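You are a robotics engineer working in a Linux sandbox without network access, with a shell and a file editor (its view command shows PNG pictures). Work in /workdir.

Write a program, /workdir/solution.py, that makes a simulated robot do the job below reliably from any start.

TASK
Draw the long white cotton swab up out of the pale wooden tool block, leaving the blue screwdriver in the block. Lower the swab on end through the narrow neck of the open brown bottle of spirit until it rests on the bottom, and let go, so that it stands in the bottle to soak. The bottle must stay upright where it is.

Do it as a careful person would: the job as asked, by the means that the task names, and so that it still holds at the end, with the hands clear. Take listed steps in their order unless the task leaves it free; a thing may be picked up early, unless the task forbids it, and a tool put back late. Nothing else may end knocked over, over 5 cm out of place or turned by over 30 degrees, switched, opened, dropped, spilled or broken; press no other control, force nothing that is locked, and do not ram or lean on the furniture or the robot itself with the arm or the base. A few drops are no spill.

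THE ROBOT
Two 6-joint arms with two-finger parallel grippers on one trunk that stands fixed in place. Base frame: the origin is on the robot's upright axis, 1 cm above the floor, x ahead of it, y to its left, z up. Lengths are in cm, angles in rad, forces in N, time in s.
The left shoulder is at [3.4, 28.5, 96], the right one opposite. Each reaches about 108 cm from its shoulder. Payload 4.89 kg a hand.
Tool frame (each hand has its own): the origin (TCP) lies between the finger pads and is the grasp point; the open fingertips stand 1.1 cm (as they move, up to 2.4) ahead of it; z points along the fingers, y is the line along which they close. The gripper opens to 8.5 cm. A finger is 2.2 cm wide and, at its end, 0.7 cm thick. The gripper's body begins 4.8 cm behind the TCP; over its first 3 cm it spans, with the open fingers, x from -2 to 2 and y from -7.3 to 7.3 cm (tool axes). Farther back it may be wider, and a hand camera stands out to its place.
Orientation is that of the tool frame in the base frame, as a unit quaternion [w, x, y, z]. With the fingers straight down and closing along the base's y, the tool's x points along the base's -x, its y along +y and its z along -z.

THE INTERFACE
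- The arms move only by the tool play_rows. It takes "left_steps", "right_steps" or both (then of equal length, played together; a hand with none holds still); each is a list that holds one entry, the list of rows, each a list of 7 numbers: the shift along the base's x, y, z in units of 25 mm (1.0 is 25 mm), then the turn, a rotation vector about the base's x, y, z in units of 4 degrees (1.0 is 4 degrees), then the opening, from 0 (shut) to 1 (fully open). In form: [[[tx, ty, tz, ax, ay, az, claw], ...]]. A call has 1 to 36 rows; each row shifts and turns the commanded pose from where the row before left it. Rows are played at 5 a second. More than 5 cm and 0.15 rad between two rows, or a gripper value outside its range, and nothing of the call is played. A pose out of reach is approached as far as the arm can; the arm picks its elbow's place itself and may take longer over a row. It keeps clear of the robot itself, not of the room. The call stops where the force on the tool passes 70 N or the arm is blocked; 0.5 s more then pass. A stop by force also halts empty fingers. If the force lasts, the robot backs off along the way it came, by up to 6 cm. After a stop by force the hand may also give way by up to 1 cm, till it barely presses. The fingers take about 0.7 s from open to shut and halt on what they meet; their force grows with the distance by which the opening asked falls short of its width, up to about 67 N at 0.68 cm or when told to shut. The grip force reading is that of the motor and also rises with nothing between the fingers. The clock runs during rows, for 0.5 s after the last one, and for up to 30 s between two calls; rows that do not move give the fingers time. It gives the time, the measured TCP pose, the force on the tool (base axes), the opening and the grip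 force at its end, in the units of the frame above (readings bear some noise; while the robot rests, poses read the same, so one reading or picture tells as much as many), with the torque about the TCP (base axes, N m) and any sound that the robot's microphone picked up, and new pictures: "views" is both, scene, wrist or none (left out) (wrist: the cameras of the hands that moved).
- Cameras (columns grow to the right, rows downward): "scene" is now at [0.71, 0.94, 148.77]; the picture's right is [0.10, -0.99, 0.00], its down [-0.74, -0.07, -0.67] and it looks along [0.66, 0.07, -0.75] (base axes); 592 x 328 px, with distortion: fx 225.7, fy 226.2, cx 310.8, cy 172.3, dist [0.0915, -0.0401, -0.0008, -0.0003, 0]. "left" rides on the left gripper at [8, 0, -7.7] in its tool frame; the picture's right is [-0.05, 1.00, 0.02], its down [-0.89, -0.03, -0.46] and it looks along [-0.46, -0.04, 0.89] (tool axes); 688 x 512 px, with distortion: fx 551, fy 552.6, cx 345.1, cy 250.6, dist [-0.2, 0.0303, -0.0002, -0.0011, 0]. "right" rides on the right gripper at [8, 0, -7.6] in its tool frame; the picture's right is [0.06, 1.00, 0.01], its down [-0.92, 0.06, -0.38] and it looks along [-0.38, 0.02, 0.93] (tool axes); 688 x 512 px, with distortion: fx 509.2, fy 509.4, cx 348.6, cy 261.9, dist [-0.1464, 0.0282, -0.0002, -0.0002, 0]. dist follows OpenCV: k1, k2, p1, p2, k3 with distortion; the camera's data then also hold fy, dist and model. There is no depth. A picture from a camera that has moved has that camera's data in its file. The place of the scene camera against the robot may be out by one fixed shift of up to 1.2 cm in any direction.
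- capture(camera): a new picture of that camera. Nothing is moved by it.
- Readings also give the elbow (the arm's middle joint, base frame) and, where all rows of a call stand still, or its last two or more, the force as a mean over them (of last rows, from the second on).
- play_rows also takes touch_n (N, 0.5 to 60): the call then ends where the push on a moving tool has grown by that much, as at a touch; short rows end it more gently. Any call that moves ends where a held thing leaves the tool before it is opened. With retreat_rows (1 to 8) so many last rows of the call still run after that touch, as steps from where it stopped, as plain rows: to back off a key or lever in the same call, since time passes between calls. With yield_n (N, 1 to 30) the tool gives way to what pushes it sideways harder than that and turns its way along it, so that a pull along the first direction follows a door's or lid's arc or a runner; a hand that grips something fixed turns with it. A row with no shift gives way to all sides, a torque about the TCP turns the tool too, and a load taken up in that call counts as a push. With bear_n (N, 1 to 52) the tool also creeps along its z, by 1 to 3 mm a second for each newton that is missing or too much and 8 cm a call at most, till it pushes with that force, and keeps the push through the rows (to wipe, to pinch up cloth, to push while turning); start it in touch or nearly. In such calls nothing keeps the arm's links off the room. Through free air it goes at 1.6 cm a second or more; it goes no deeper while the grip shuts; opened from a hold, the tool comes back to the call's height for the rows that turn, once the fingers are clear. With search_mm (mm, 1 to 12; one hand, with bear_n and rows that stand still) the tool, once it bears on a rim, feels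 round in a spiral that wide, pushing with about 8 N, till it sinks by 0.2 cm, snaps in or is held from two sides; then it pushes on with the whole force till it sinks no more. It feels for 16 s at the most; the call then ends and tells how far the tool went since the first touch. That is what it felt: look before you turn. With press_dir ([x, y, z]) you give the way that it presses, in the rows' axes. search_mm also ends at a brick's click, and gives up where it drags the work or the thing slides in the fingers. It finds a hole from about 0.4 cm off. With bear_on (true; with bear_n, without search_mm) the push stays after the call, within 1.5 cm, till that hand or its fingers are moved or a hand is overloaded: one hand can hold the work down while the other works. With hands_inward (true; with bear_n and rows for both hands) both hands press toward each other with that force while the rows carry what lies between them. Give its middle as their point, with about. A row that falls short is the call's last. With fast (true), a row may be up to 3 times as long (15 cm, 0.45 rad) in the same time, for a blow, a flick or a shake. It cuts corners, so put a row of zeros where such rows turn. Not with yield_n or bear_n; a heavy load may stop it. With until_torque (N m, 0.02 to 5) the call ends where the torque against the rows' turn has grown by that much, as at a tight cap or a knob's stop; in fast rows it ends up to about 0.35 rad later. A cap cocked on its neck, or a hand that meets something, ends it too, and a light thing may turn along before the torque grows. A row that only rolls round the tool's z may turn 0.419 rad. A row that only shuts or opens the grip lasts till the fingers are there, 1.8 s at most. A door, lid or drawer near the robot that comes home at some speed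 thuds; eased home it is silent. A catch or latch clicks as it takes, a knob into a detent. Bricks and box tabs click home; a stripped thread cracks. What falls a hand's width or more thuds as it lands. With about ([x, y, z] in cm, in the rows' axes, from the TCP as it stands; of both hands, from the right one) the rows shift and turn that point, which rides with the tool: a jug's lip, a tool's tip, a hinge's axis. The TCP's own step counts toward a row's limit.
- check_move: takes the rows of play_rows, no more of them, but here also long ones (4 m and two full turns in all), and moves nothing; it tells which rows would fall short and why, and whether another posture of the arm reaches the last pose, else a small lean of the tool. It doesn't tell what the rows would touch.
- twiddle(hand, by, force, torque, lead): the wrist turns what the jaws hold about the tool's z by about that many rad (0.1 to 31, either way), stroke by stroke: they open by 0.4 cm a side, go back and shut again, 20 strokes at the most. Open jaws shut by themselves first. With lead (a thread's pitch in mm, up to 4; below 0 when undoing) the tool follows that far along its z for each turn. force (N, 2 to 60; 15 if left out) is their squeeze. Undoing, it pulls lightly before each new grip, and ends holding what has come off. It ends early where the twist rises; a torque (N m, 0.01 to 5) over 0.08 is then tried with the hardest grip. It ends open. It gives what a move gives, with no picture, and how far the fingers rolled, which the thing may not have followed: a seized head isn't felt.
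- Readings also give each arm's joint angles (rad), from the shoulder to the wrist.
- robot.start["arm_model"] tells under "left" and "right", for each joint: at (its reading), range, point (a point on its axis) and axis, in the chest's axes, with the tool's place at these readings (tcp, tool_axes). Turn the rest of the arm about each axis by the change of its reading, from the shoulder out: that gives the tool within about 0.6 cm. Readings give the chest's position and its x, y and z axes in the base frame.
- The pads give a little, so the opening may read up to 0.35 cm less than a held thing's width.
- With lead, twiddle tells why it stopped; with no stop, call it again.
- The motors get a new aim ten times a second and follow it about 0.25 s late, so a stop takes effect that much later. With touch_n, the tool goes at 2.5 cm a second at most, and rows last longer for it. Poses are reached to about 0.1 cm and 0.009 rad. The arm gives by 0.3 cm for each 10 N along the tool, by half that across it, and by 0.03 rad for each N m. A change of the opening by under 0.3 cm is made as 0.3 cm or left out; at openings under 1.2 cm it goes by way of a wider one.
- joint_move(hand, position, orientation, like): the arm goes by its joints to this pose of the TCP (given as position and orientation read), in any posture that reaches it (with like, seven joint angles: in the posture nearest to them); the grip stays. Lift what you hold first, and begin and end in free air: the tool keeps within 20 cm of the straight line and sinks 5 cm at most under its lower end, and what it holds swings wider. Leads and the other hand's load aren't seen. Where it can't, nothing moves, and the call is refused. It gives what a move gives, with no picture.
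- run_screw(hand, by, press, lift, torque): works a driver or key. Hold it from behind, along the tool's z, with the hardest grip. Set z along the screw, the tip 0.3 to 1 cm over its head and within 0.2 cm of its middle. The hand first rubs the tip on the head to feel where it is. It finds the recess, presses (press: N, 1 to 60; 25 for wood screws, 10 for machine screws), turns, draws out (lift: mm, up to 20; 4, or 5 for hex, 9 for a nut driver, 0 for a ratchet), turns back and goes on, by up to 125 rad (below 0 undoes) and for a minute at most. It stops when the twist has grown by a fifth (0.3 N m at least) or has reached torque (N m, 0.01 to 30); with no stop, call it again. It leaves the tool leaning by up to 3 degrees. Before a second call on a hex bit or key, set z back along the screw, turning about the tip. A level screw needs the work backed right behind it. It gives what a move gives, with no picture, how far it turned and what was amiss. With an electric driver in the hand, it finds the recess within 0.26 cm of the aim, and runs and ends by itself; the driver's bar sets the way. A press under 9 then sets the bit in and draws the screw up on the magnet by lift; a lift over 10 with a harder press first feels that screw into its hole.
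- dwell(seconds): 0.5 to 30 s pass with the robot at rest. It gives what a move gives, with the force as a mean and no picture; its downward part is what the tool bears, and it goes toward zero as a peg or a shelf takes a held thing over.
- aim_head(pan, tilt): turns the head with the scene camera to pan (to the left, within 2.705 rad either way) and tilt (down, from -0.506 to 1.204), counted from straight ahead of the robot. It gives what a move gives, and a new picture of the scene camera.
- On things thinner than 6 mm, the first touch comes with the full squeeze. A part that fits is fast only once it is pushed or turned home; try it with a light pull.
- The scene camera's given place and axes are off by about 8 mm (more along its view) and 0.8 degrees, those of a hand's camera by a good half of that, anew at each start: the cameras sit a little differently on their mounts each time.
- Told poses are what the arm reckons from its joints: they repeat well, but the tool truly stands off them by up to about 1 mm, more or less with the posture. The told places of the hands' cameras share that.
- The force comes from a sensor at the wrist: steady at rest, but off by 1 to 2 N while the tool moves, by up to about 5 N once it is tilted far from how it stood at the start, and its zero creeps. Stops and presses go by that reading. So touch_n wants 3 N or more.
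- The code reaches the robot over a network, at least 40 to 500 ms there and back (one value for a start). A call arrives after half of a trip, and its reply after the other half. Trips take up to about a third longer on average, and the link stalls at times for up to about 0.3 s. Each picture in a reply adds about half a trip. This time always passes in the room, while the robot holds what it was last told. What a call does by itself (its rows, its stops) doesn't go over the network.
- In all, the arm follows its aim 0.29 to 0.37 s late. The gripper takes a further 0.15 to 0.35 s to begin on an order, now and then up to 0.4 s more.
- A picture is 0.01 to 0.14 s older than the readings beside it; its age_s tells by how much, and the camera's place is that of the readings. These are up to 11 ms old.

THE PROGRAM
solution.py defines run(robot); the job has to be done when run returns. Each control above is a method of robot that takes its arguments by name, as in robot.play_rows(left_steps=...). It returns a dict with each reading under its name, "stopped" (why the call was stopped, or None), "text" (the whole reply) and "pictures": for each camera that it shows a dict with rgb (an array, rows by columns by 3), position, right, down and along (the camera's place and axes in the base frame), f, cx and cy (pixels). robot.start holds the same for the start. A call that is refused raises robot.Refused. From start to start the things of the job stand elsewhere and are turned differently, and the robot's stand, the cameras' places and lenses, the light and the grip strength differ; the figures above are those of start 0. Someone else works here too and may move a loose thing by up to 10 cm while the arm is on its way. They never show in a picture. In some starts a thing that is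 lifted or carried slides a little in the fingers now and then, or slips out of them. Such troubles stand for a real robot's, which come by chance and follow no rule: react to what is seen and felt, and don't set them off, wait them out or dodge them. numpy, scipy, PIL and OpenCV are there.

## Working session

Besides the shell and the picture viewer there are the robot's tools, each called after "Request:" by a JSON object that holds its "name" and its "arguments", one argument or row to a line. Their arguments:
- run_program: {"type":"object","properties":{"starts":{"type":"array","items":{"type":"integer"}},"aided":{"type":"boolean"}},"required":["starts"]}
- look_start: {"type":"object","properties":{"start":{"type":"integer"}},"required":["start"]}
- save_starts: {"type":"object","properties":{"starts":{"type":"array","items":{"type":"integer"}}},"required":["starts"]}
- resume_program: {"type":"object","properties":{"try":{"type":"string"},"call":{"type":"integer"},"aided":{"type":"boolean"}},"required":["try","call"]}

Start 0 reads:
clock: 0.0
left_position: [52.65, 19.22, 104.95]
left_orientation: [0.0, 0.0, 1.0, 0.0]
left_ft_force: [0.0, 0.0, 0.0]
left_ft_torque: [0.0, 0.0, 0.0]
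left_opening: 8.51
left_grip_force: 0.1
left_joint angles: [0.194, 0.049, 0.0, 1.761, 1.81, 1.571, 0.194]
left_elbow: [7.91, 40.89, 138.42]
right_position: [64.7, -27.89, 100.69]
right_orientation: [-0.001, 0.0, 1.0, 0.0]
right_ft_force: [0.0, 0.0, 0.0]
right_ft_torque: [0.0, 0.0, 0.0]
right_opening: 8.51
right_grip_force: 0.0
right_joint angles: [0.012, 0.276, 0.0, 1.606, 1.881, 1.571, 0.012]
right_elbow: [17.6, -41.2, 136.91]
chest position: [-0.01, 0.0, 96.0]
chest axes: [[1.0, 0.0, 0.0], [0.0, 1.0, 0.0], [0.0, 0.0, 1.0]]
head pan, tilt: [0.101, 0.841]
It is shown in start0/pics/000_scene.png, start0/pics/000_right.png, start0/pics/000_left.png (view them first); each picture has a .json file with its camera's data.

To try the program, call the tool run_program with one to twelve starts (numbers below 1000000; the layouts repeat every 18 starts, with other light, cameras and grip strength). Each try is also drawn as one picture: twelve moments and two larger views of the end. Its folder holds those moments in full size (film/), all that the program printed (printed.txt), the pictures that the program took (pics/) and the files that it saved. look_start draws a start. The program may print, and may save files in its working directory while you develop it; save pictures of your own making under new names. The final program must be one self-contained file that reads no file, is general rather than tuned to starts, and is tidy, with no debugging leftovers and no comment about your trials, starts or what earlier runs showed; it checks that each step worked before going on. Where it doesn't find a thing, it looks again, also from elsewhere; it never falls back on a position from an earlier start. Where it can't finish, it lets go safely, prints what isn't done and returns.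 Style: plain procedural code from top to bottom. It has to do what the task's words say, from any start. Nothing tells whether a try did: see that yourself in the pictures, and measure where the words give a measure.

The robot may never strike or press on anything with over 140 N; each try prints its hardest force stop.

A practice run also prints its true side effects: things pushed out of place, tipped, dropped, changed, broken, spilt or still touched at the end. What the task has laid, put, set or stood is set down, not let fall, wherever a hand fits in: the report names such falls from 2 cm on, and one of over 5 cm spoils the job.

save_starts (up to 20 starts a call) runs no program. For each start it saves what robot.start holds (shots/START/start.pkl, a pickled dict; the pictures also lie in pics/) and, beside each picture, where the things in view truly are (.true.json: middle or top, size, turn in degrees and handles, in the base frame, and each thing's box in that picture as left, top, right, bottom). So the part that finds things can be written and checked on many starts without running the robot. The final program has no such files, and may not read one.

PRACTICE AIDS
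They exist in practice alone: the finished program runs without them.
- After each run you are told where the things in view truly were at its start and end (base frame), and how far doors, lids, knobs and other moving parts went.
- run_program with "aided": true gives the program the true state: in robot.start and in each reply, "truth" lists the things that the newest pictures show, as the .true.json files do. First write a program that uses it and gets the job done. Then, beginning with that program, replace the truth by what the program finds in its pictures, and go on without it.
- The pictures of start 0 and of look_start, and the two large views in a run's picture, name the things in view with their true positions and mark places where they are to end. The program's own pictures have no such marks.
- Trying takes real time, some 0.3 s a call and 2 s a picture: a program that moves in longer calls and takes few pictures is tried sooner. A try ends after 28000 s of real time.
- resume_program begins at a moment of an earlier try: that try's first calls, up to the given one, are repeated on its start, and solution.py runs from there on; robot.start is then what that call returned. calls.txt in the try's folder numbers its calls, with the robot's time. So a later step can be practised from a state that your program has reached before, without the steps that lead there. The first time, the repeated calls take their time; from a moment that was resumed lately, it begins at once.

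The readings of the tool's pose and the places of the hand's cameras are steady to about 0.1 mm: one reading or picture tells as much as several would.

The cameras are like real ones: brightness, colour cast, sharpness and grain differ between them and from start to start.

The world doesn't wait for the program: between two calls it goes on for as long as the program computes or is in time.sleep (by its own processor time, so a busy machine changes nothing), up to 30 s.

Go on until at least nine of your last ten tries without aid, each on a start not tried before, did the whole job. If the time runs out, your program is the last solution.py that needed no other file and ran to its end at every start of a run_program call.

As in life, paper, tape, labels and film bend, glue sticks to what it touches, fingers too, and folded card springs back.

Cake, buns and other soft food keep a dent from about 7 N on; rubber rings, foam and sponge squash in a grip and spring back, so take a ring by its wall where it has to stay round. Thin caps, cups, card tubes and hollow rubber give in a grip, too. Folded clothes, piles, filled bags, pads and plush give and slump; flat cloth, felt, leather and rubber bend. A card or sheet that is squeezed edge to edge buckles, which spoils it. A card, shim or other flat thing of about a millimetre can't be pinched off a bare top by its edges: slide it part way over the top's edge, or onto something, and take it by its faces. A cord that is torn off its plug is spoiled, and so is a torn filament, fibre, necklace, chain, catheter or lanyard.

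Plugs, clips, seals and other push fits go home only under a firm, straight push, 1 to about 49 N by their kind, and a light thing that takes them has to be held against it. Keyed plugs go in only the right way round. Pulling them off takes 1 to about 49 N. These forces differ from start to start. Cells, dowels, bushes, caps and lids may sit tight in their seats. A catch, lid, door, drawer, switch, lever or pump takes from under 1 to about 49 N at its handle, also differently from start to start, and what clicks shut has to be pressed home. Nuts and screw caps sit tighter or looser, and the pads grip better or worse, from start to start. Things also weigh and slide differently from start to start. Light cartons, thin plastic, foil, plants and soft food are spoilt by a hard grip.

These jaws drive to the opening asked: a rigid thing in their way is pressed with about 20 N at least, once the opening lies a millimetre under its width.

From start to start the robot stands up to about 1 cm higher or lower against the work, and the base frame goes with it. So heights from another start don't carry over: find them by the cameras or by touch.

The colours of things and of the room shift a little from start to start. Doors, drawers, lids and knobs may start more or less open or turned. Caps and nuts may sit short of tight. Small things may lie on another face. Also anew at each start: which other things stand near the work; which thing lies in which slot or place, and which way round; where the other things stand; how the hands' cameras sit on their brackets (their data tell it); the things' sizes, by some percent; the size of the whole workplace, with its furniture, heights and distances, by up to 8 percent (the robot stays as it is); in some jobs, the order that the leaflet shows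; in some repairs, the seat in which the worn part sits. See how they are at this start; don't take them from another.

```bash
cd /workdir; ls -laR . | head -50; cat start0/pics/*.json; nproc; python3 -V
```

```text
.:
total 16
drwxr-xr-x  4 agent agent 4096 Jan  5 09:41 .
drwxr-xr-x 22 root  root  4096 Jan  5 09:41 ..
drwxr-xr-x  2 agent agent 4096 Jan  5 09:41 pics
drwxr-xr-x  3 agent agent 4096 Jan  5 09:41 start0

./pics:
total 8
drwxr-xr-x 2 agent agent 4096 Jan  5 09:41 .
drwxr-xr-x 4 agent agent 4096 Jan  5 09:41 ..

./start0:
total 12
drwxr-xr-x 3 agent agent 4096 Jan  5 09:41 .
drwxr-xr-x 4 agent agent 4096 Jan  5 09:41 ..
drwxr-xr-x 2 agent agent 4096 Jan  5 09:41 pics

./start0/pics:
total 1216
drwxr-xr-x 2 agent agent   4096 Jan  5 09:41 .
drwxr-xr-x 3 agent agent   4096 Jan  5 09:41 ..
-rw-r--r-- 1 agent agent    275 Jan  1  1970 000_left.json
-rw-r--r-- 1 agent agent 513062 Jan  1  1970 000_left.png
-rw-r--r-- 1 agent agent    276 Jan  1  1970 000_right.json
-rw-r--r-- 1 agent agent 440954 Jan  1  1970 000_right.png
-rw-r--r-- 1 agent agent    272 Jan  1  1970 000_scene.json
-rw-r--r-- 1 agent agent 265656 Jan  1  1970 000_scene.png
{"position": [44.67, 19.25, 112.71], "right": [0.0483, 0.9986, -0.0228], "down": [0.8853, -0.0322, 0.4639], "along": [0.4626, -0.0426, -0.8856], "f": 551.0, "cx": 345.1, "cy": 250.6, "fy": 552.6, "dist": [-0.2, 0.0303, -0.0002, -0.0011, 0], "model": "radial", "age_s": 0.045}{"position": [56.64, -27.74, 108.41], "right": [-0.0639, 0.9979, -0.0099], "down": [0.9249, 0.063, 0.3749], "along": [0.3748, 0.0149, -0.927], "f": 509.2, "cx": 348.6, "cy": 261.9, "fy": 509.4, "dist": [-0.1464, 0.0282, -0.0002, -0.0002, 0], "model": "radial", "age_s": 0.014}{"position": [0.71, 0.94, 148.77], "right": [0.1005, -0.9949, 0.0], "down": [-0.742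, -0.0749, -0.6662], "along": [0.6629, 0.0669, -0.7458], "f": 225.7, "cx": 310.8, "cy": 172.3, "fy": 226.2, "dist": [0.0915, -0.0401, -0.0008, -0.0003, 0], "model": "radial", "age_s": 0.02}2
Python 3.13.15
```

View /workdir/start0/pics/000_scene.png

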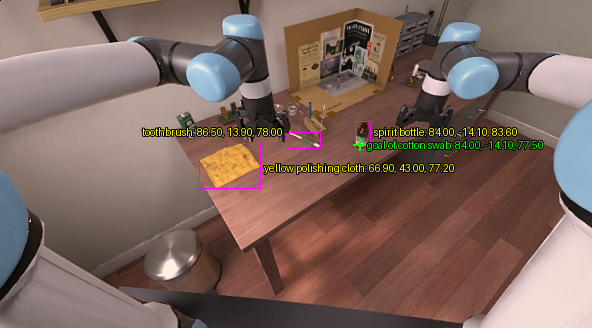

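View /workdir/start0/pics/000_right.png

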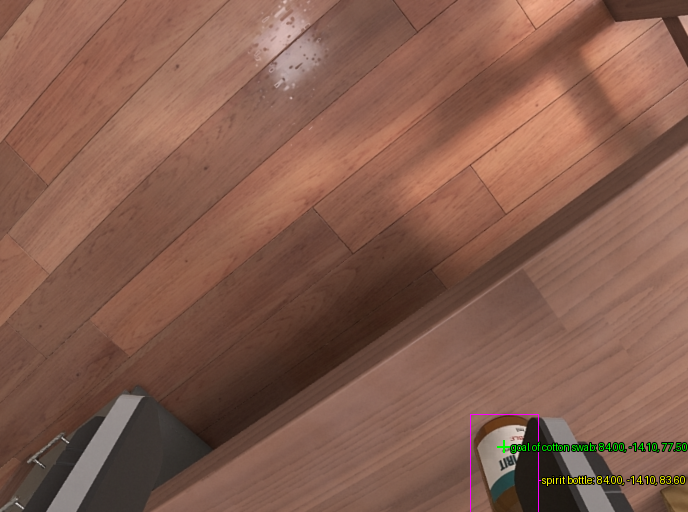

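View /workdir/start0/pics/000_left.png

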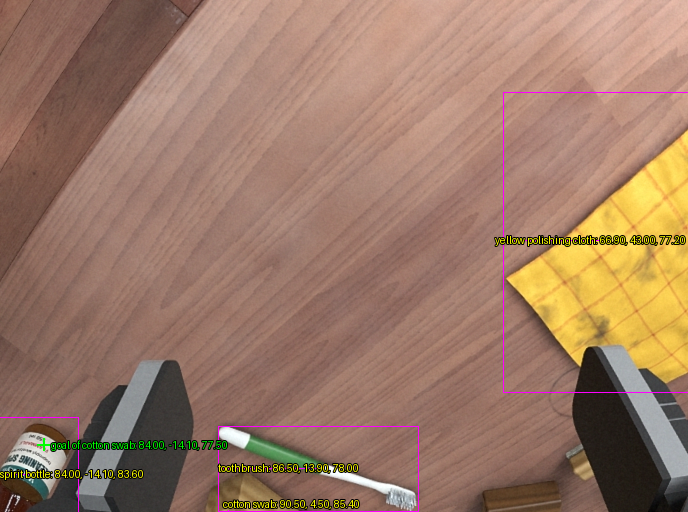

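Request:
{"name": "save_starts", "arguments": {
  "starts": [0,1,2,3,4,5,6,7,8,9,10,11,12,13,14,15,16,17]
}}

```text
shots/0: start.pkl, pics/000_scene.true.json, pics/000_right.true.json, pics/000_left.true.json
shots/1: start.pkl, pics/000_scene.true.json, pics/000_right.true.json, pics/000_left.true.json
shots/2: start.pkl, pics/000_scene.true.json, pics/000_right.true.json, pics/000_left.true.json
shots/3: start.pkl, pics/000_scene.true.json, pics/000_right.true.json, pics/000_left.true.json
shots/4: start.pkl, pics/000_scene.true.json, pics/000_right.true.json, pics/000_left.true.json
shots/5: start.pkl, pics/000_scene.true.json, pics/000_right.true.json, pics/000_left.true.json
shots/6: start.pkl, pics/000_scene.true.json, pics/000_right.true.json, pics/000_left.true.json
shots/7: start.pkl, pics/000_scene.true.json, pics/000_right.true.json, pics/000_left.true.json
shots/8: start.pkl, pics/000_scene.true.json, pics/000_right.true.json, pics/000_left.true.json
shots/9: start.pkl, pics/000_scene.true.json, pics/000_right.true.json, pics/000_left.true.json
shots/10: start.pkl, pics/000_scene.true.json, pics/000_right.true.json, pics/000_left.true.json
shots/11: start.pkl, pics/000_scene.true.json, pics/000_right.true.json, pics/000_left.true.json
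shots/12: start.pkl, pics/000_scene.true.json, pics/000_right.true.json, pics/000_left.true.json
shots/13: start.pkl, pics/000_scene.true.json, pics/000_right.true.json, pics/000_left.true.json
shots/14: start.pkl, pics/000_scene.true.json, pics/000_right.true.json, pics/000_left.true.json
shots/15: start.pkl, pics/000_scene.true.json, pics/000_right.true.json, pics/000_left.true.json
shots/16: start.pkl, pics/000_scene.true.json, pics/000_right.true.json, pics/000_left.true.json
shots/17: start.pkl, pics/000_scene.true.json, pics/000_right.true.json, pics/000_left.true.json
```

Request:
{"name": "look_start", "arguments": {
  "start": 1
}}

```text
clock: 0.0
left_position: [53.01, 18.19, 106.19]
left_orientation: [0.0, 0.0, 1.0, 0.0]
left_ft_force: [0.0, 0.0, 0.0]
left_ft_torque: [0.0, 0.0, 0.0]
left_opening: 8.53
left_grip_force: 0.0
left_joint angles: [0.211, 0.061, 0.0, 1.717, 1.777, 1.571, 0.211]
left_elbow: [8.4, 40.81, 138.38]
right_position: [56.75, -21.97, 98.98]
right_orientation: [-0.001, 0.0, 1.0, 0.001]
right_ft_force: [0.0, 0.0, 0.0]
right_ft_torque: [0.0, 0.0, 0.0]
right_opening: 8.53
right_grip_force: 0.1
right_joint angles: [0.127, 0.155, 0.0, 1.801, 1.957, 1.569, 0.126]
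right_elbow: [12.5, -40.51, 138.01]
chest position: [-0.0, -0.01, 96.0]
chest axes: [[1.0, 0.0, 0.0], [0.0, 1.0, 0.0], [0.0, 0.0, 1.0]]
head pan, tilt: [0.08, 0.867]
pictures: runs/002_start1/pics/000_scene.png, runs/002_start1/pics/000_right.png, runs/002_start1/pics/000_left.png
```

```bash
cd /workdir; cat shots/0/pics/000_scene.true.json; echo; cat shots/0/pics/000_left.true.json; echo; python3 -c "
import pickle
d=pickle.load(open('shots/0/start.pkl','rb'))
for k,v in d.items():
    if k=='pictures':
        for c,p in v.items(): print(c,{a:(b if a!='rgb' else b.shape) for a,b in p.items()})
    else: print(k,repr(v))
"; pip list 2>/dev/null
```

```text
{"time_s": 0.0, "things": [{"name": "cotton swab", "centre": [90.5, 4.5, 85.4], "size": [0.5, 0.5, 15.5], "yaw": 126.0, "tilt": 172, "foot_top_z": [77.7, 93.1]}, {"name": "spirit bottle", "top": [84.0, -14.1, 77.5], "size": [3.4, 3.4], "yaw": -106.0}, {"name": "spirit bottle", "centre": [84.0, -14.1, 83.6], "size": [5.1, 5.1, 13.0], "yaw": -106.0, "tilt": 0, "foot_top_z": [77.1, 90.1], "box": [355, 121, 370, 149]}, {"name": "yellow polishing cloth", "centre": [66.9, 43.0, 77.2], "corners": [[80.3, 42.5, 77.2], [67.1, 56.6, 77.2], [52.9, 43.4, 77.2], [66.1, 29.3, 77.2]], "top_z": 77.3, "own_corners": [[52.9, 43.4, 77.2], [66.1, 29.3, 77.2], [80.3, 42.5, 77.2], [67.1, 56.6, 77.2]], "lies_open": 1.0, "box": [199, 143, 260, 188]}, {"name": "toothbrush", "centre": [86.5, 13.9, 78.0], "size": [20.7, 1.7, 1.8], "yaw": 60.0, "tilt": 0, "foot_top_z": [77.1, 78.9], "handles": [[84.4, 10.3, 77.6]], "box": [289, 132, 320, 148]}]}
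{"time_s": 0.0, "things": [{"name": "cotton swab", "centre": [90.5, 4.5, 85.4], "size": [0.5, 0.5, 15.5], "yaw": 126.0, "tilt": 172, "foot_top_z": [77.7, 93.1], "box": [223, 518, 234, 539]}, {"name": "spirit bottle", "top": [84.0, -14.1, 77.5], "size": [3.4, 3.4], "yaw": -106.0}, {"name": "spirit bottle", "centre": [84.0, -14.1, 83.6], "size": [5.1, 5.1, 13.0], "yaw": -106.0, "tilt": 0, "foot_top_z": [77.1, 90.1], "box": [-21, 417, 78, 526]}, {"name": "yellow polishing cloth", "centre": [66.9, 43.0, 77.2], "corners": [[80.3, 42.5, 77.2], [67.1, 56.6, 77.2], [52.9, 43.4, 77.2], [66.1, 29.3, 77.2]], "top_z": 77.3, "own_corners": [[52.9, 43.4, 77.2], [66.1, 29.3, 77.2], [80.3, 42.5, 77.2], [67.1, 56.6, 77.2]], "lies_open": 1.0, "box": [503, 92, 712, 392]}, {"name": "toothbrush", "centre": [86.5, 13.9, 78.0], "size": [20.7, 1.7, 1.8], "yaw": 60.0, "tilt": 0, "foot_top_z": [77.1, 78.9], "handles": [[84.4, 10.3, 77.6]], "box": [218, 426, 418, 511]}]}
stopped None
text 'clock: 0.0\nleft_position: [52.65, 19.22, 104.95]\nleft_orientation: [0.0, 0.0, 1.0, 0.0]\nleft_ft_force: [0.0, 0.0, 0.0]\nleft_ft_torque: [0.0, 0.0, 0.0]\nleft_opening: 8.51\nleft_grip_force: 0.1\nleft_joint angles: [0.194, 0.049, 0.0, 1.761, 1.81, 1.571, 0.194]\nleft_elbow: [7.91, 40.89, 138.42]\nright_position: [64.7, -27.89, 100.69]\nright_orientation: [-0.001, 0.0, 1.0, 0.0]\nright_ft_force: [0.0, 0.0, 0.0]\nright_ft_torque: [0.0, 0.0, 0.0]\nright_opening: 8.51\nright_grip_force: 0.0\nright_joint angles: [0.012, 0.276, 0.0, 1.606, 1.881, 1.571, 0.012]\nright_elbow: [17.6, -41.2, 136.91]\nchest position: [-0.01, 0.0, 96.0]\nchest axes: [[1.0, 0.0, 0.0], [0.0, 1.0, 0.0], [0.0, 0.0, 1.0]]\nhead pan, tilt: [0.101, 0.841]'
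clock 0.0
left_position [52.65, 19.22, 104.95]
left_orientation [0.0, 0.0, 1.0, 0.0]
left_ft_force [0.0, 0.0, 0.0]
left_ft_torque [0.0, 0.0, 0.0]
left_opening 8.51
left_grip_force 0.1
left_joint angles [0.194, 0.049, 0.0, 1.761, 1.81, 1.571, 0.194]
left_elbow [7.91, 40.89, 138.42]
right_position [64.7, -27.89, 100.69]
right_orientation [-0.001, 0.0, 1.0, 0.0]
right_ft_force [0.0, 0.0, 0.0]
right_ft_torque [0.0, 0.0, 0.0]
right_opening 8.51
right_grip_force 0.0
right_joint angles [0.012, 0.276, 0.0, 1.606, 1.881, 1.571, 0.012]
right_elbow [17.6, -41.2, 136.91]
chest position [-0.01, 0.0, 96.0]
chest axes [[1.0, 0.0, 0.0], [0.0, 1.0, 0.0], [0.0, 0.0, 1.0]]
head pan, tilt [0.101, 0.841]
scene {'position': array([  0.71,   0.94, 148.77]), 'right': array([ 0.1005, -0.9949,  0.    ]), 'down': array([-0.742 , -0.0749, -0.6662]), 'along': array([ 0.6629,  0.0669, -0.7458]), 'f': 225.7, 'cx': 310.8, 'cy': 172.3, 'fy': 226.2, 'dist': array([ 0.0915, -0.0401, -0.0008, -0.0003,  0.    ]), 'model': 'radial', 'age_s': 0.02, 'rgb': (328, 592, 3)}
right {'position': array([ 56.64, -27.74, 108.41]), 'right': array([-0.0639,  0.9979, -0.0099]), 'down': array([0.9249, 0.063 , 0.3749]), 'along': array([ 0.3748,  0.0149, -0.927 ]), 'f': 509.2, 'cx': 348.6, 'cy': 261.9, 'fy': 509.4, 'dist': array([-0.1464,  0.0282, -0.0002, -0.0002,  0.    ]), 'model': 'radial', 'age_s': 0.014, 'rgb': (512, 688, 3)}
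left {'position': array([ 44.67,  19.25, 112.71]), 'right': array([ 0.0483,  0.9986, -0.0228]), 'down': array([ 0.8853, -0.0322,  0.4639]), 'along': array([ 0.4626, -0.0426, -0.8856]), 'f': 551.0, 'cx': 345.1, 'cy': 250.6, 'fy': 552.6, 'dist': array([-0.2   ,  0.0303, -0.0002, -0.0011,  0.    ]), 'model': 'radial', 'age_s': 0.045, 'rgb': (512, 688, 3)}
arm_model {'left': {'at': [0.19286, 0.04887, 0.0, 1.76086, 1.80991, 1.57027, 0.19338], 'range': [[-2.96706, 2.96706], [-1.65806, 1.95477], [0.0, 0.0], [0.03491, 2.86234], [-1.15192, 4.76475], [-2.96706, 2.96706], [-3.05433, 3.05433]], 'point': [[6.0, 42.0, 0.0], [3.36, 28.46, 0.0], [3.36, 28.46, 0.0], [7.9, 40.92, 42.45], [45.28, 33.62, 33.17], [42.85, 21.15, 33.17], [52.66, 19.23, 23.18]], 'axis': [[0.0, 0.0, -1.0], [0.1917, 0.9815, 0.0], [0.0, 0.0, 0.0], [0.1917, 0.9815, 0.0], [-0.1917, -0.9815, 0.0], [0.9815, -0.1917, 0.0002], [-0.0001, 0.0006, 1.0]], 'slides': [False, False, False, False, False, False, False], 'tcp': [52.67, 19.22, 8.97], 'tool_axes': [[-1.0, -0.0005, -0.0001], [-0.0005, 1.0, -0.0006], [0.0001, -0.0006, -1.0]]}, 'right': {'at': [0.01239, 0.27559, 0.0, 1.60623, 1.88077, 1.57062, 0.01274], 'range': [[-2.96706, 2.96706], [-1.65806, 1.95477], [0.0, 0.0], [0.03491, 2.86234], [-1.15192, 4.76475], [-2.96706, 2.96706], [-3.05433, 3.05433]], 'point': [[6.0, -42.0, 0.0], [5.83, -28.2, 0.0], [5.83, -28.2, 0.0], [17.55, -41.16, 40.9], [54.87, -40.7, 28.91], [54.71, -28.0, 28.91], [64.7, -27.87, 18.9]], 'axis': [[0.0, 0.0, 1.0], [-0.0123, 0.9999, 0.0], [0.0, 0.0, 0.0], [-0.0123, 0.9999, 0.0], [0.0123, -0.9999, 0.0], [-0.9999, -0.0123, 0.0009], [-0.0009, 0.0001, -1.0]], 'slides': [False, False, False, False, False, False, False], 'tcp': [64.69, -27.87, 4.69], 'tool_axes': [[-1.0, 0.0003, 0.0009], [0.0003, 1.0, 0.0001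], [-0.0009, 0.0001, -1.0]]}}
```

```bash
cd /workdir; cat > mont.py <<'E'
import sys,cv2,numpy as np
def mont(ims,cols):
    h=max(i.shape[0] for i in ims);w=max(i.shape[1] for i in ims)
    rows=(len(ims)+cols-1)//cols
    o=np.zeros((rows*h,cols*w,3),np.uint8)
    for k,i in enumerate(ims):
        o[k//cols*h:k//cols*h+i.shape[0],k%cols*w:k%cols*w+i.shape[1]]=i
    return o
if __name__=='__main__':
    cv2.imwrite(sys.argv[1],mont([cv2.imread(f) for f in sys.argv[3:]],int(sys.argv[2])))
E
mkdir -p tmp; python3 mont.py tmp/a.png 3 shots/{0..8}/pics/000_scene.png;python3 mont.py tmp/b.png 3 shots/{9..17}/pics/000_scene.png
```

```text
(no output)
```

View /workdir/tmp/a.png

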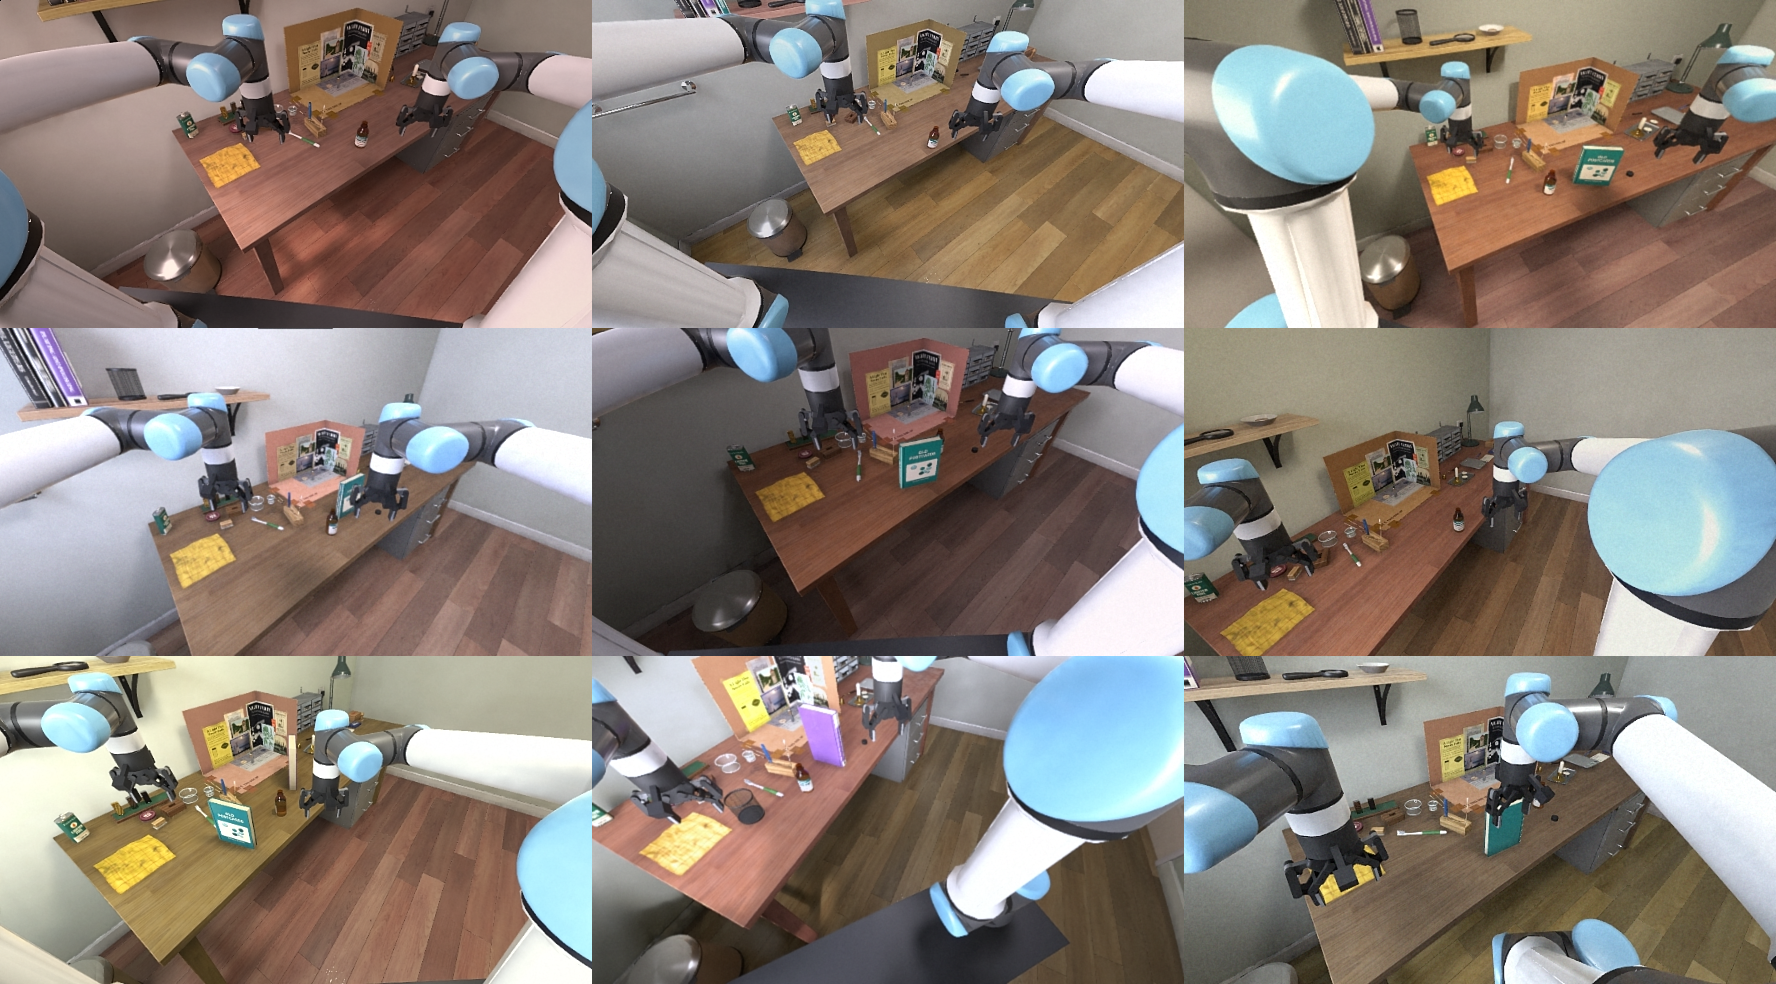

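View /workdir/tmp/b.png

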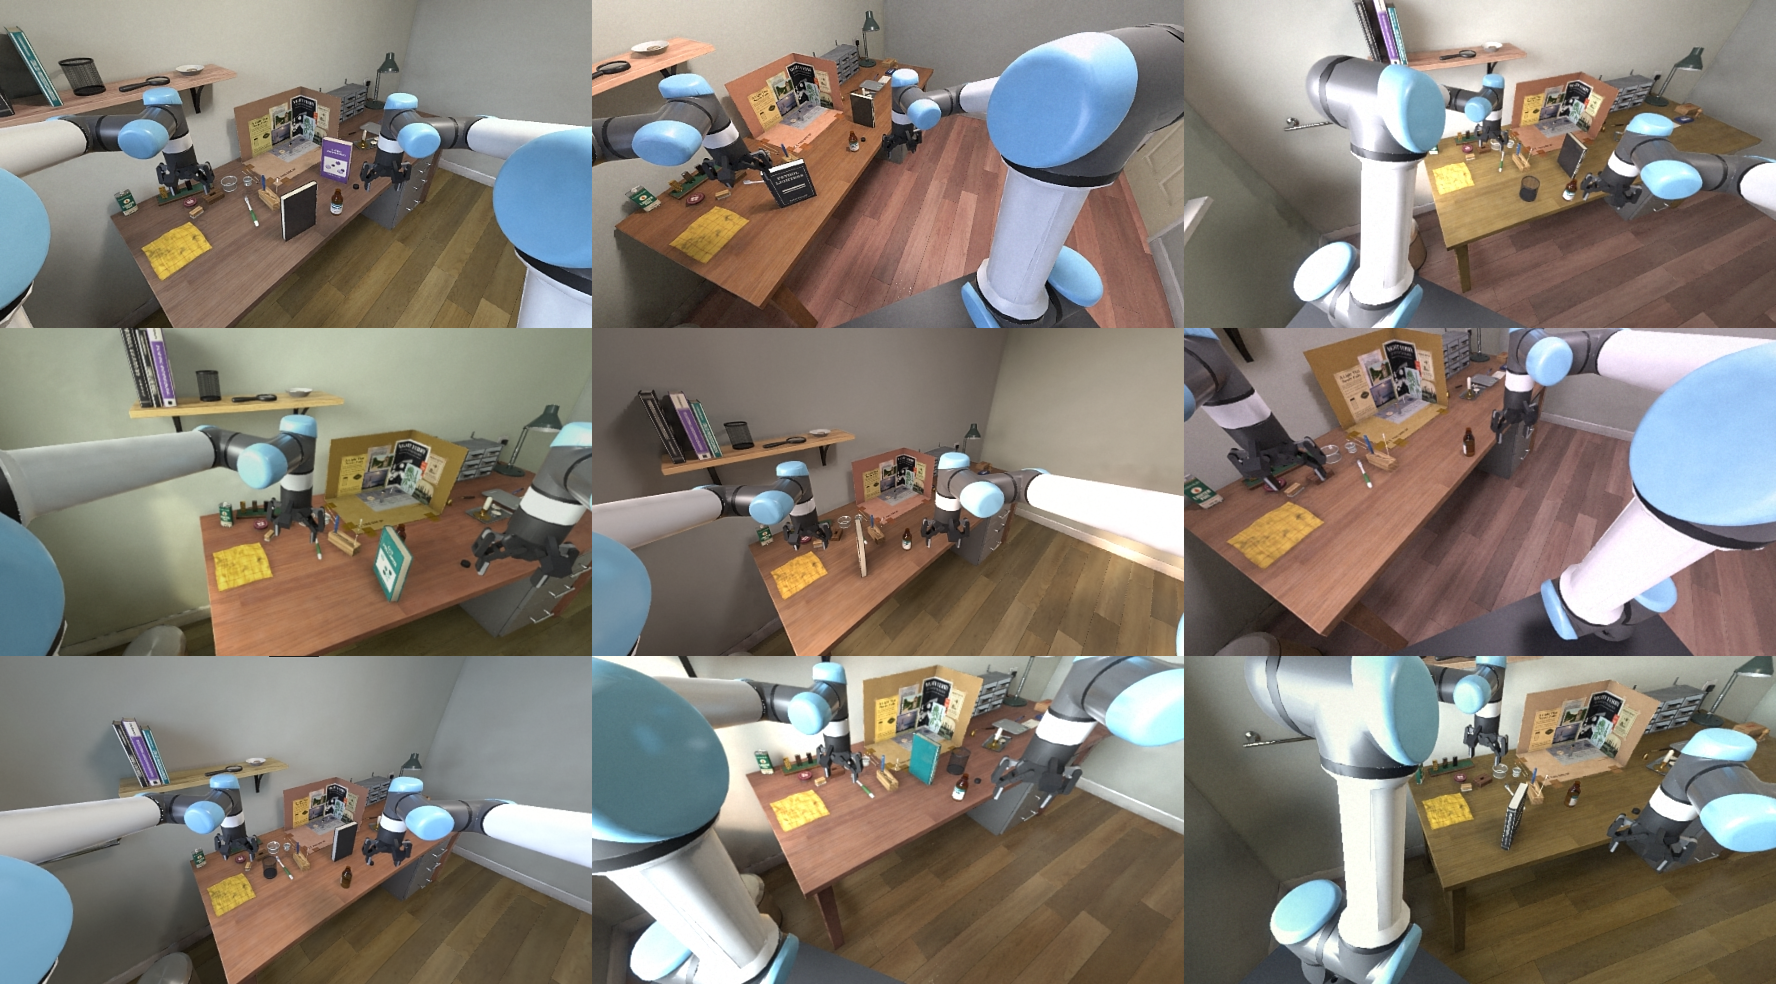

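```bash
cd /workdir; cat > tr.py <<'E'
import json,pickle,sys,glob
for s in map(int,sys.argv[1:]):
    d=pickle.load(open(f'shots/{s}/start.pkl','rb'))
    print('==',s,'L',d['left_position'],'R',d['right_position'],'cam',d['pictures']['scene']['position'],d['pictures']['scene']['f'],d['pictures']['left']['f'],d['pictures']['right']['f'], d['chest position'])
    seen={}
    for f in glob.glob(f'shots/{s}/pics/*.true.json'):
        for t in json.load(open(f))['things']:
            if 'centre' in t: seen[t['name']]=t
    for n,t in sorted(seen.items()):
        if 'cloth' in n or 'tooth' in n: continue
        print('   ',n,t['centre'],t.get('size'),t.get('yaw'),t.get('tilt'),t.get('foot_top_z'))
E
python3 tr.py {0..17}; python3 -c "import cv2,scipy,numpy;print(cv2.__version__,scipy.__version__,numpy.__version__)"; python3 -c "import torch" ; python3 -c "import sklearn"; python3 -c "import mujoco"; which gcc g++ cc; free -g
```

```text
== 0 L [52.65, 19.22, 104.95] R [64.7, -27.89, 100.69] cam [  0.71   0.94 148.77] 225.7 551.0 509.2 [-0.01, 0.0, 96.0]
    cotton swab [90.5, 4.5, 85.4] [0.5, 0.5, 15.5] 126.0 172 [77.7, 93.1]
    spirit bottle [84.0, -14.1, 83.6] [5.1, 5.1, 13.0] -106.0 0 [77.1, 90.1]
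== 1 L [53.01, 18.19, 106.19] R [56.75, -21.97, 98.98] cam [  0.54   0.74 148.54] 209.0 481.0 534.5 [-0.0, -0.01, 96.0]
    cotton swab [90.6, 4.4, 80.6] [0.4, 0.4, 14.3] 117.0 172 [73.5, 87.7]
    spirit bottle [77.8, -15.5, 78.9] [4.8, 4.8, 12.0] -53.0 0 [72.9, 84.9]
== 2 L [63.13, 27.14, 96.3] R [70.61, -37.18, 100.73] cam [  1.26   2.62 150.15] 242.2 478.5 533.3 [-0.0, -0.0, 95.99]
    book [84.7, -21.6, 81.3] [2.6, 14.5, 19.2] -171.0 0 [71.7, 90.9]
    brass barley lighter [96.4, 46.5, 76.0] [2.3, 1.2, 5.9] -60.0 0 [73.1, 79.0]
    brass barley lighter snuffer lid [96.0, 46.7, 78.7] None None None None
    cotton swab [88.5, -0.5, 79.3] [0.4, 0.4, 14.2] 131.0 172 [72.2, 86.4]
    felt polishing block [85.7, 32.2, 72.9] [4.8, 2.3, 2.4] -71.0 0 [71.7, 74.1]
    filling cradle [96.2, 28.5, 73.0] [7.6, 5.7, 2.6] -57.0 0 [71.7, 74.3]
    metal polish tin [89.7, 39.9, 72.5] [5.6, 5.6, 1.7] -13.0 0 [71.7, 73.4]
    polish tin lid [89.7, 39.9, 73.3] [6.3, 6.1, 0.8] -13.0 0 [72.8, 73.7]
    ribbed steel lighter snuffer lid [99.4, 42.7, 78.7] None None None None
    small screwdriver [94.8, 6.1, 77.9] [1.2, 1.1, 10.9] -29.0 0 [72.4, 83.3]
    spirit bottle [74.8, -4.8, 77.7] [4.7, 4.7, 11.9] -31.0 0 [71.7, 83.6]
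    spirit bottle cap [93.9, -38.2, 72.4] [2.7, 2.7, 1.5] -52.0 0 [71.7, 73.2]
    wooden tool block [91.4, 3.0, 73.6] [4.7, 12.1, 3.8] -49.0 0 [71.7, 75.5]
== 3 L [49.31, 26.69, 115.63] R [53.85, -15.54, 113.47] cam [  2.21   1.41 151.76] 206.0 458.1 467.0 [-0.0, 0.02, 96.01]
    cotton swab [84.4, 9.5, 90.6] [0.5, 0.5, 16.1] 122.0 172 [82.6, 98.6]
    spirit bottle [79.9, -6.5, 88.8] [5.4, 5.4, 13.5] -17.0 0 [82.0, 95.5]
== 4 L [53.88, 15.04, 113.93] R [60.6, -32.4, 109.59] cam [  1.09  -0.3  149.28] 223.3 486.0 533.7 [-0.0, -0.01, 96.01]
    book [74.6, -10.1, 91.0] [3.0, 16.9, 21.3] -162.0 0 [80.3, 101.6]
    cotton swab [91.0, 0.5, 89.0] [0.5, 0.5, 16.1] 153.0 172 [81.0, 97.0]
    spirit bottle [96.5, -21.8, 87.1] [5.4, 5.4, 13.5] 4.0 0 [80.3, 93.9]
== 5 L [60.36, 19.68, 101.66] R [57.3, -38.38, 102.68] cam [  1.42  -4.31 151.77] 253.1 483.7 523.4 [0.01, -0.01, 96.0]
    cotton swab [94.8, -1.2, 81.4] [0.4, 0.4, 14.5] 120.0 172 [74.2, 88.6]
    felt polishing block [93.6, 31.1, 74.9] [4.7, 2.2, 2.6] -21.0 0 [73.6, 76.3]
    spirit bottle [92.5, -35.0, 79.7] [4.8, 4.8, 12.2] -100.0 0 [73.6, 85.8]
== 6 L [57.3, 36.9, 109.95] R [54.72, -11.94, 103.37] cam [  1.54  -0.66 150.08] 227.7 525.6 492.6 [0.0, 0.0, 95.99]
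    book [67.5, 20.1, 88.9] [2.8, 16.7, 20.2] 156.0 0 [78.8, 99.0]
    cotton swab [88.6, 22.6, 87.2] [0.5, 0.5, 15.7] 126.0 172 [79.4, 95.0]
    felt polishing block [80.0, 55.4, 80.2] [5.1, 2.4, 2.9] -31.0 0 [78.8, 81.7]
    spirit bottle [84.7, 1.7, 85.4] [5.2, 5.2, 13.2] 119.0 0 [78.8, 92.0]
== 7 L [50.71, 23.97, 103.88] R [55.83, -30.0, 110.84] cam [ -0.64  -3.45 147.92] 211.8 506.7 534.8 [0.0, 0.01, 96.0]
    book [92.4, -15.9, 91.9] [4.0, 16.4, 25.1] -45.0 0 [79.3, 104.4]
    pen pot [70.2, 21.4, 84.5] [9.1, 9.1, 10.3] -177.0 0 [79.3, 89.7]
    spirit bottle [76.4, -1.5, 86.0] [5.3, 5.3, 13.3] -115.0 0 [79.3, 92.6]
== 8 L [38.13, -7.16, 110.88] R [34.85, -43.91, 113.38] cam [ 9.0000e-02 -6.1400e+00  1.5108e+02] 251.7 446.9 484.4 [-0.01, -0.01, 96.0]
    book [53.4, -60.3, 89.9] [2.7, 16.4, 20.6] -4.0 0 [79.6, 100.2]
    cotton swab [70.5, -54.5, 88.0] [0.5, 0.5, 15.8] 111.0 172 [80.2, 95.9]
== 9 L [62.72, 30.34, 102.49] R [66.78, -28.15, 98.6] cam [  2.13  -0.28 151.3 ] 261.9 539.1 529.4 [0.01, 0.02, 95.99]
    book [107.2, -20.5, 82.9] [3.7, 14.2, 21.5] 150.0 0 [72.2, 93.7]
    cotton swab [87.2, 7.3, 79.9] [0.4, 0.4, 14.4] 126.0 172 [72.8, 87.1]
    felt polishing block [83.9, 41.1, 73.5] [5.1, 2.5, 2.6] -35.0 0 [72.2, 74.8]
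    filling cradle [93.8, 36.5, 73.5] [8.1, 6.1, 2.6] -47.0 0 [72.2, 74.8]
    magnifying glass [93.9, 49.9, 124.5] [16.9, 8.0, 1.9] -35.0 0 [123.6, 125.5]
    metal polish tin [89.9, 45.5, 73.0] [5.4, 5.4, 1.6] -47.0 0 [72.2, 73.8]
    polish tin lid [89.9, 45.5, 73.7] [6.0, 5.8, 0.8] -47.0 0 [73.3, 74.1]
    small screwdriver [94.3, 13.3, 78.5] [1.2, 1.1, 11.1] -34.0 0 [73.0, 84.0]
    spirit bottle [82.8, -17.8, 78.3] [4.8, 4.8, 12.1] -105.0 0 [72.2, 84.3]
    spirit bottle cap [99.0, -29.7, 73.0] [2.8, 2.8, 1.5] 6.0 0 [72.2, 73.7]
    wooden tool block [90.5, 10.6, 74.1] [4.8, 12.3, 3.8] -54.0 0 [72.2, 76.0]
== 10 L [55.2, 22.62, 98.56] R [58.29, -25.79, 93.16] cam [  0.74  -3.12 149.52] 225.8 505.3 525.6 [0.01, 0.01, 95.99]
    book [67.6, 16.6, 80.0] [3.0, 14.7, 20.1] -171.0 0 [70.0, 90.1]
    cotton swab [85.8, 14.2, 77.4] [0.4, 0.4, 13.8] 123.0 172 [70.5, 84.3]
    felt polishing block [79.4, 45.0, 71.2] [4.5, 2.1, 2.4] -79.0 0 [70.0, 72.4]
    small screwdriver [92.8, 19.7, 76.0] [1.1, 1.1, 10.6] -37.0 0 [70.7, 81.3]
    spirit bottle [91.9, -12.3, 75.8] [4.6, 4.6, 11.6] -105.0 0 [70.0, 81.6]
    wooden tool block [89.1, 17.2, 71.8] [4.6, 11.8, 3.7] -57.0 0 [70.0, 73.7]
== 11 L [69.02, 25.34, 93.04] R [53.3, -17.35, 94.69] cam [  0.72   3.67 149.82] 209.8 529.6 497.8 [0.0, 0.01, 95.99]
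    black enamel lighter [99.9, 45.2, 74.4] [2.3, 1.2, 5.8] -55.0 0 [71.5, 77.3]
    cotton swab [84.1, 9.8, 77.6] [0.4, 0.4, 14.1] 130.0 172 [70.6, 84.6]
    felt polishing block [81.7, 41.2, 71.3] [4.9, 2.4, 2.4] -50.0 0 [70.1, 72.5]
    filling cradle [90.9, 36.7, 71.3] [7.4, 5.6, 2.5] -48.0 0 [70.1, 72.6]
    glass soaking dish [97.5, 30.7, 72.2] [7.5, 7.3, 4.3] -48.0 0 [70.1, 74.3]
    glass spirit pot [101.1, 23.1, 71.4] [4.5, 4.4, 2.6] -48.0 0 [70.1, 72.7]
    metal polish tin [87.4, 45.5, 71.0] [6.1, 6.1, 1.8] -48.0 0 [70.1, 71.9]
    pen pot [67.4, 5.3, 74.7] [7.9, 7.9, 9.3] 136.0 0 [70.1, 79.3]
    polish tin lid [87.4, 45.5, 71.8] [6.7, 6.6, 0.9] -48.0 0 [71.3, 72.2]
    ribbed steel lighter [96.9, 49.4, 74.4] [2.3, 1.2, 5.8] -48.0 0 [71.5, 77.3]
    small screwdriver [90.5, 16.2, 76.2] [1.2, 1.1, 10.8] -30.0 0 [70.8, 81.6]
    spirit bottle [72.7, -12.0, 76.0] [4.7, 4.7, 11.8] -57.0 0 [70.1, 81.9]
    wooden tool block [87.1, 13.3, 71.9] [4.7, 12.0, 3.8] -50.0 0 [70.1, 73.8]
== 12 L [53.22, 17.49, 108.27] R [52.99, -27.19, 110.71] cam [  1.76   3.43 151.79] 253.8 495.7 495.2 [-0.0, -0.01, 96.01]
    book [74.4, -10.1, 87.5] [2.9, 15.4, 19.9] 112.0 0 [77.6, 97.5]
    cotton swab [87.3, 1.5, 85.8] [0.5, 0.5, 15.4] 147.0 172 [78.2, 93.5]
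== 13 L [57.4, 29.04, 100.48] R [53.98, -15.38, 104.3] cam [ 2.5200e+00 -7.0000e-02  1.5249e+02] 209.1 516.0 549.3 [0.01, -0.01, 96.02]
    book [74.5, 16.1, 83.3] [2.5, 14.8, 21.5] 105.0 0 [72.6, 94.1]
    felt polishing block [87.5, 40.9, 73.9] [4.5, 2.2, 2.7] -75.0 0 [72.6, 75.3]
    spirit bottle [84.9, -5.8, 78.7] [4.8, 4.8, 12.2] -145.0 0 [72.6, 84.7]
== 14 L [50.98, 23.34, 111.87] R [55.17, -34.33, 108.45] cam [  0.16  -3.23 148.75] 221.4 468.7 487.9 [-0.01, 0.02, 95.98]
    cotton swab [88.0, 6.6, 90.6] [0.5, 0.5, 16.1] 128.0 172 [82.6, 98.6]
    spirit bottle [85.3, -29.1, 88.7] [5.4, 5.4, 13.5] 114.0 0 [81.9, 95.5]
== 15 L [57.48, 26.57, 102.4] R [59.83, -24.12, 101.93] cam [  2.3    0.92 151.88] 198.1 471.0 462.7 [0.01, -0.01, 96.03]
    book [97.4, -18.7, 81.8] [3.0, 14.5, 22.0] 36.0 0 [70.8, 92.8]
    cotton swab [85.8, 2.4, 78.4] [0.4, 0.4, 14.2] 119.0 172 [71.4, 85.5]
    felt polishing block [83.4, 34.4, 72.1] [4.4, 2.1, 2.6] 2.0 0 [70.8, 73.4]
    pen pot [80.1, 21.4, 75.6] [7.3, 7.3, 9.5] 33.0 0 [70.8, 80.4]
    spirit bottle [75.8, -17.5, 76.8] [4.7, 4.7, 12.0] 94.0 0 [70.8, 82.8]
== 16 L [58.94, 32.87, 103.64] R [53.74, -15.89, 111.73] cam [  0.52   2.93 149.1 ] 230.8 508.6 488.2 [-0.0, 0.01, 96.0]
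    cotton swab [90.7, 21.9, 86.5] [0.5, 0.5, 15.5] 135.0 172 [78.8, 94.2]
    felt polishing block [82.5, 56.7, 79.5] [5.0, 2.4, 2.7] -33.0 0 [78.2, 80.8]
    small screwdriver [97.2, 29.5, 84.9] [1.3, 1.2, 11.9] -25.0 0 [79.0, 90.9]
    wooden tool block [93.7, 26.0, 80.2] [5.2, 13.2, 4.1] -45.0 0 [78.2, 82.3]
== 17 L [68.41, 39.05, 100.75] R [55.47, -8.35, 97.21] cam [ -0.33   5.22 149.41] 268.8 521.1 508.0 [-0.01, -0.01, 95.99]
    book [68.3, 25.4, 80.8] [3.1, 14.7, 20.8] -83.0 0 [70.4, 91.2]
    cotton swab [92.6, 23.8, 77.9] [0.4, 0.4, 14.0] 126.0 172 [71.0, 84.9]
    felt polishing block [83.7, 54.8, 71.7] [4.7, 2.3, 2.6] -44.0 0 [70.4, 73.0]
    filling cradle [92.2, 51.2, 71.6] [7.7, 5.8, 2.5] -19.0 0 [70.4, 72.9]
    magnifying glass [92.3, 64.5, 121.1] [18.2, 8.2, 1.7] -26.0 0 [120.3, 122.0]
    metal polish tin [88.0, 61.0, 71.3] [5.8, 5.8, 1.7] -49.0 0 [70.4, 72.1]
    polish tin lid [88.0, 61.0, 72.0] [6.4, 6.3, 0.9] -49.0 0 [71.6, 72.5]
    small screwdriver [99.4, 29.7, 76.5] [1.2, 1.1, 10.7] -34.0 0 [71.2, 81.9]
    wooden tool block [95.8, 27.0, 72.3] [4.7, 12.0, 3.7] -54.0 0 [70.4, 74.1]
4.12.0 1.16.1 2.3.5
               total        used        free      shared  buff/cache   available
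Mem:               3           0           3           0           0           3
Swap:              0           0           0Traceback (most recent call last):
  File "<string>", line 1, in <module>
    import torch
ModuleNotFoundError: No module named 'torch'
Traceback (most recent call last):
  File "<string>", line 1, in <module>
    import sklearn
ModuleNotFoundError: No module named 'sklearn'
which: no gcc in (/usr/local/sbin:/usr/local/bin:/usr/sbin:/usr/bin:/sbin:/bin)
which: no g++ in (/usr/local/sbin:/usr/local/bin:/usr/sbin:/usr/bin:/sbin:/bin)
which: no cc in (/usr/local/sbin:/usr/local/bin:/usr/sbin:/usr/bin:/sbin:/bin)
```

```bash
cd /workdir; cat > solution.py <<'E'
import numpy as np, pickle, cv2
from scipy.spatial.transform import Rotation as Rot

def pose(r,h):
    w,x,y,z=r[h+'_orientation']
    return np.array(r[h+'_position'],float),Rot.from_quat([x,y,z,w]).as_matrix()
def tool(az,tilt,roll=0):
    R0=np.diag([-1.,1,-1])
    return Rot.from_euler('z',az,degrees=True).as_matrix()@Rot.from_euler('y',-tilt,degrees=True).as_matrix()@R0@Rot.from_euler('z',roll,degrees=True).as_matrix()
def run(robot):
    r=robot.start
    log=[]
    def go(h,p,R,claw=1,views='wrist'):
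        nonlocal r
        p0,R0=pose(r,h)
        d=np.array(p)-p0; rv=Rot.from_matrix(R@R0.T).as_rotvec()
        n=int(max(np.linalg.norm(d)/3,np.linalg.norm(rv)/0.12,2))+1
        row=list(d/n/2.5)+list(np.degrees(rv)/n/4)+[claw]
        r=robot.play_rows(**{h+'_steps':[[row]*n+[[0]*6+[claw]]]},views=views)
        p1,R1=pose(r,h)
        print(h,np.round(p,1),'err',np.round(p1-p,2),np.round(np.degrees(Rot.from_matrix(R1@R.T).as_rotvec()),2),r['stopped'],r[h+'_joint angles'],r['clock'])
        log.append(r)
    T={t['name']:t for t in r['truth'] if 'centre' in t}
    s=np.array(T['cotton swab']['centre']); s[2]=T['cotton swab']['foot_top_z'][1]
    b=np.array(T['spirit bottle']['centre']); b[2]=T['spirit bottle']['foot_top_z'][1]
    go('left',[65,12,120],tool(-20,15))
    print(r['text'])
    go('left',s+[-3,1,10],tool(-20,30))
    go('left',s+[-1.5,0.5,5],tool(-20,30),0.3)
    go('left',s+[-1.5,0.5,5],tool(-20,30),0.0)
    go('left',b+[-1.5,0.5,18],tool(-30,35),0.0)
    go('left',b+[-1.5,0.5,8],tool(-30,35),0.0)
    go('left',[70,12,115],tool(-20,30,80),views='none')
    go('left',[70,12,115],tool(-20,40,165))
    go('left',s+[-5,2,10],tool(-20,40,165))
    go('left',b+[-5,2,15],tool(-30,45,165),views='both')
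    print(r['truth'])
    pickle.dump(log,open('log.pkl','wb'))
E
```

```text
(no output)
```

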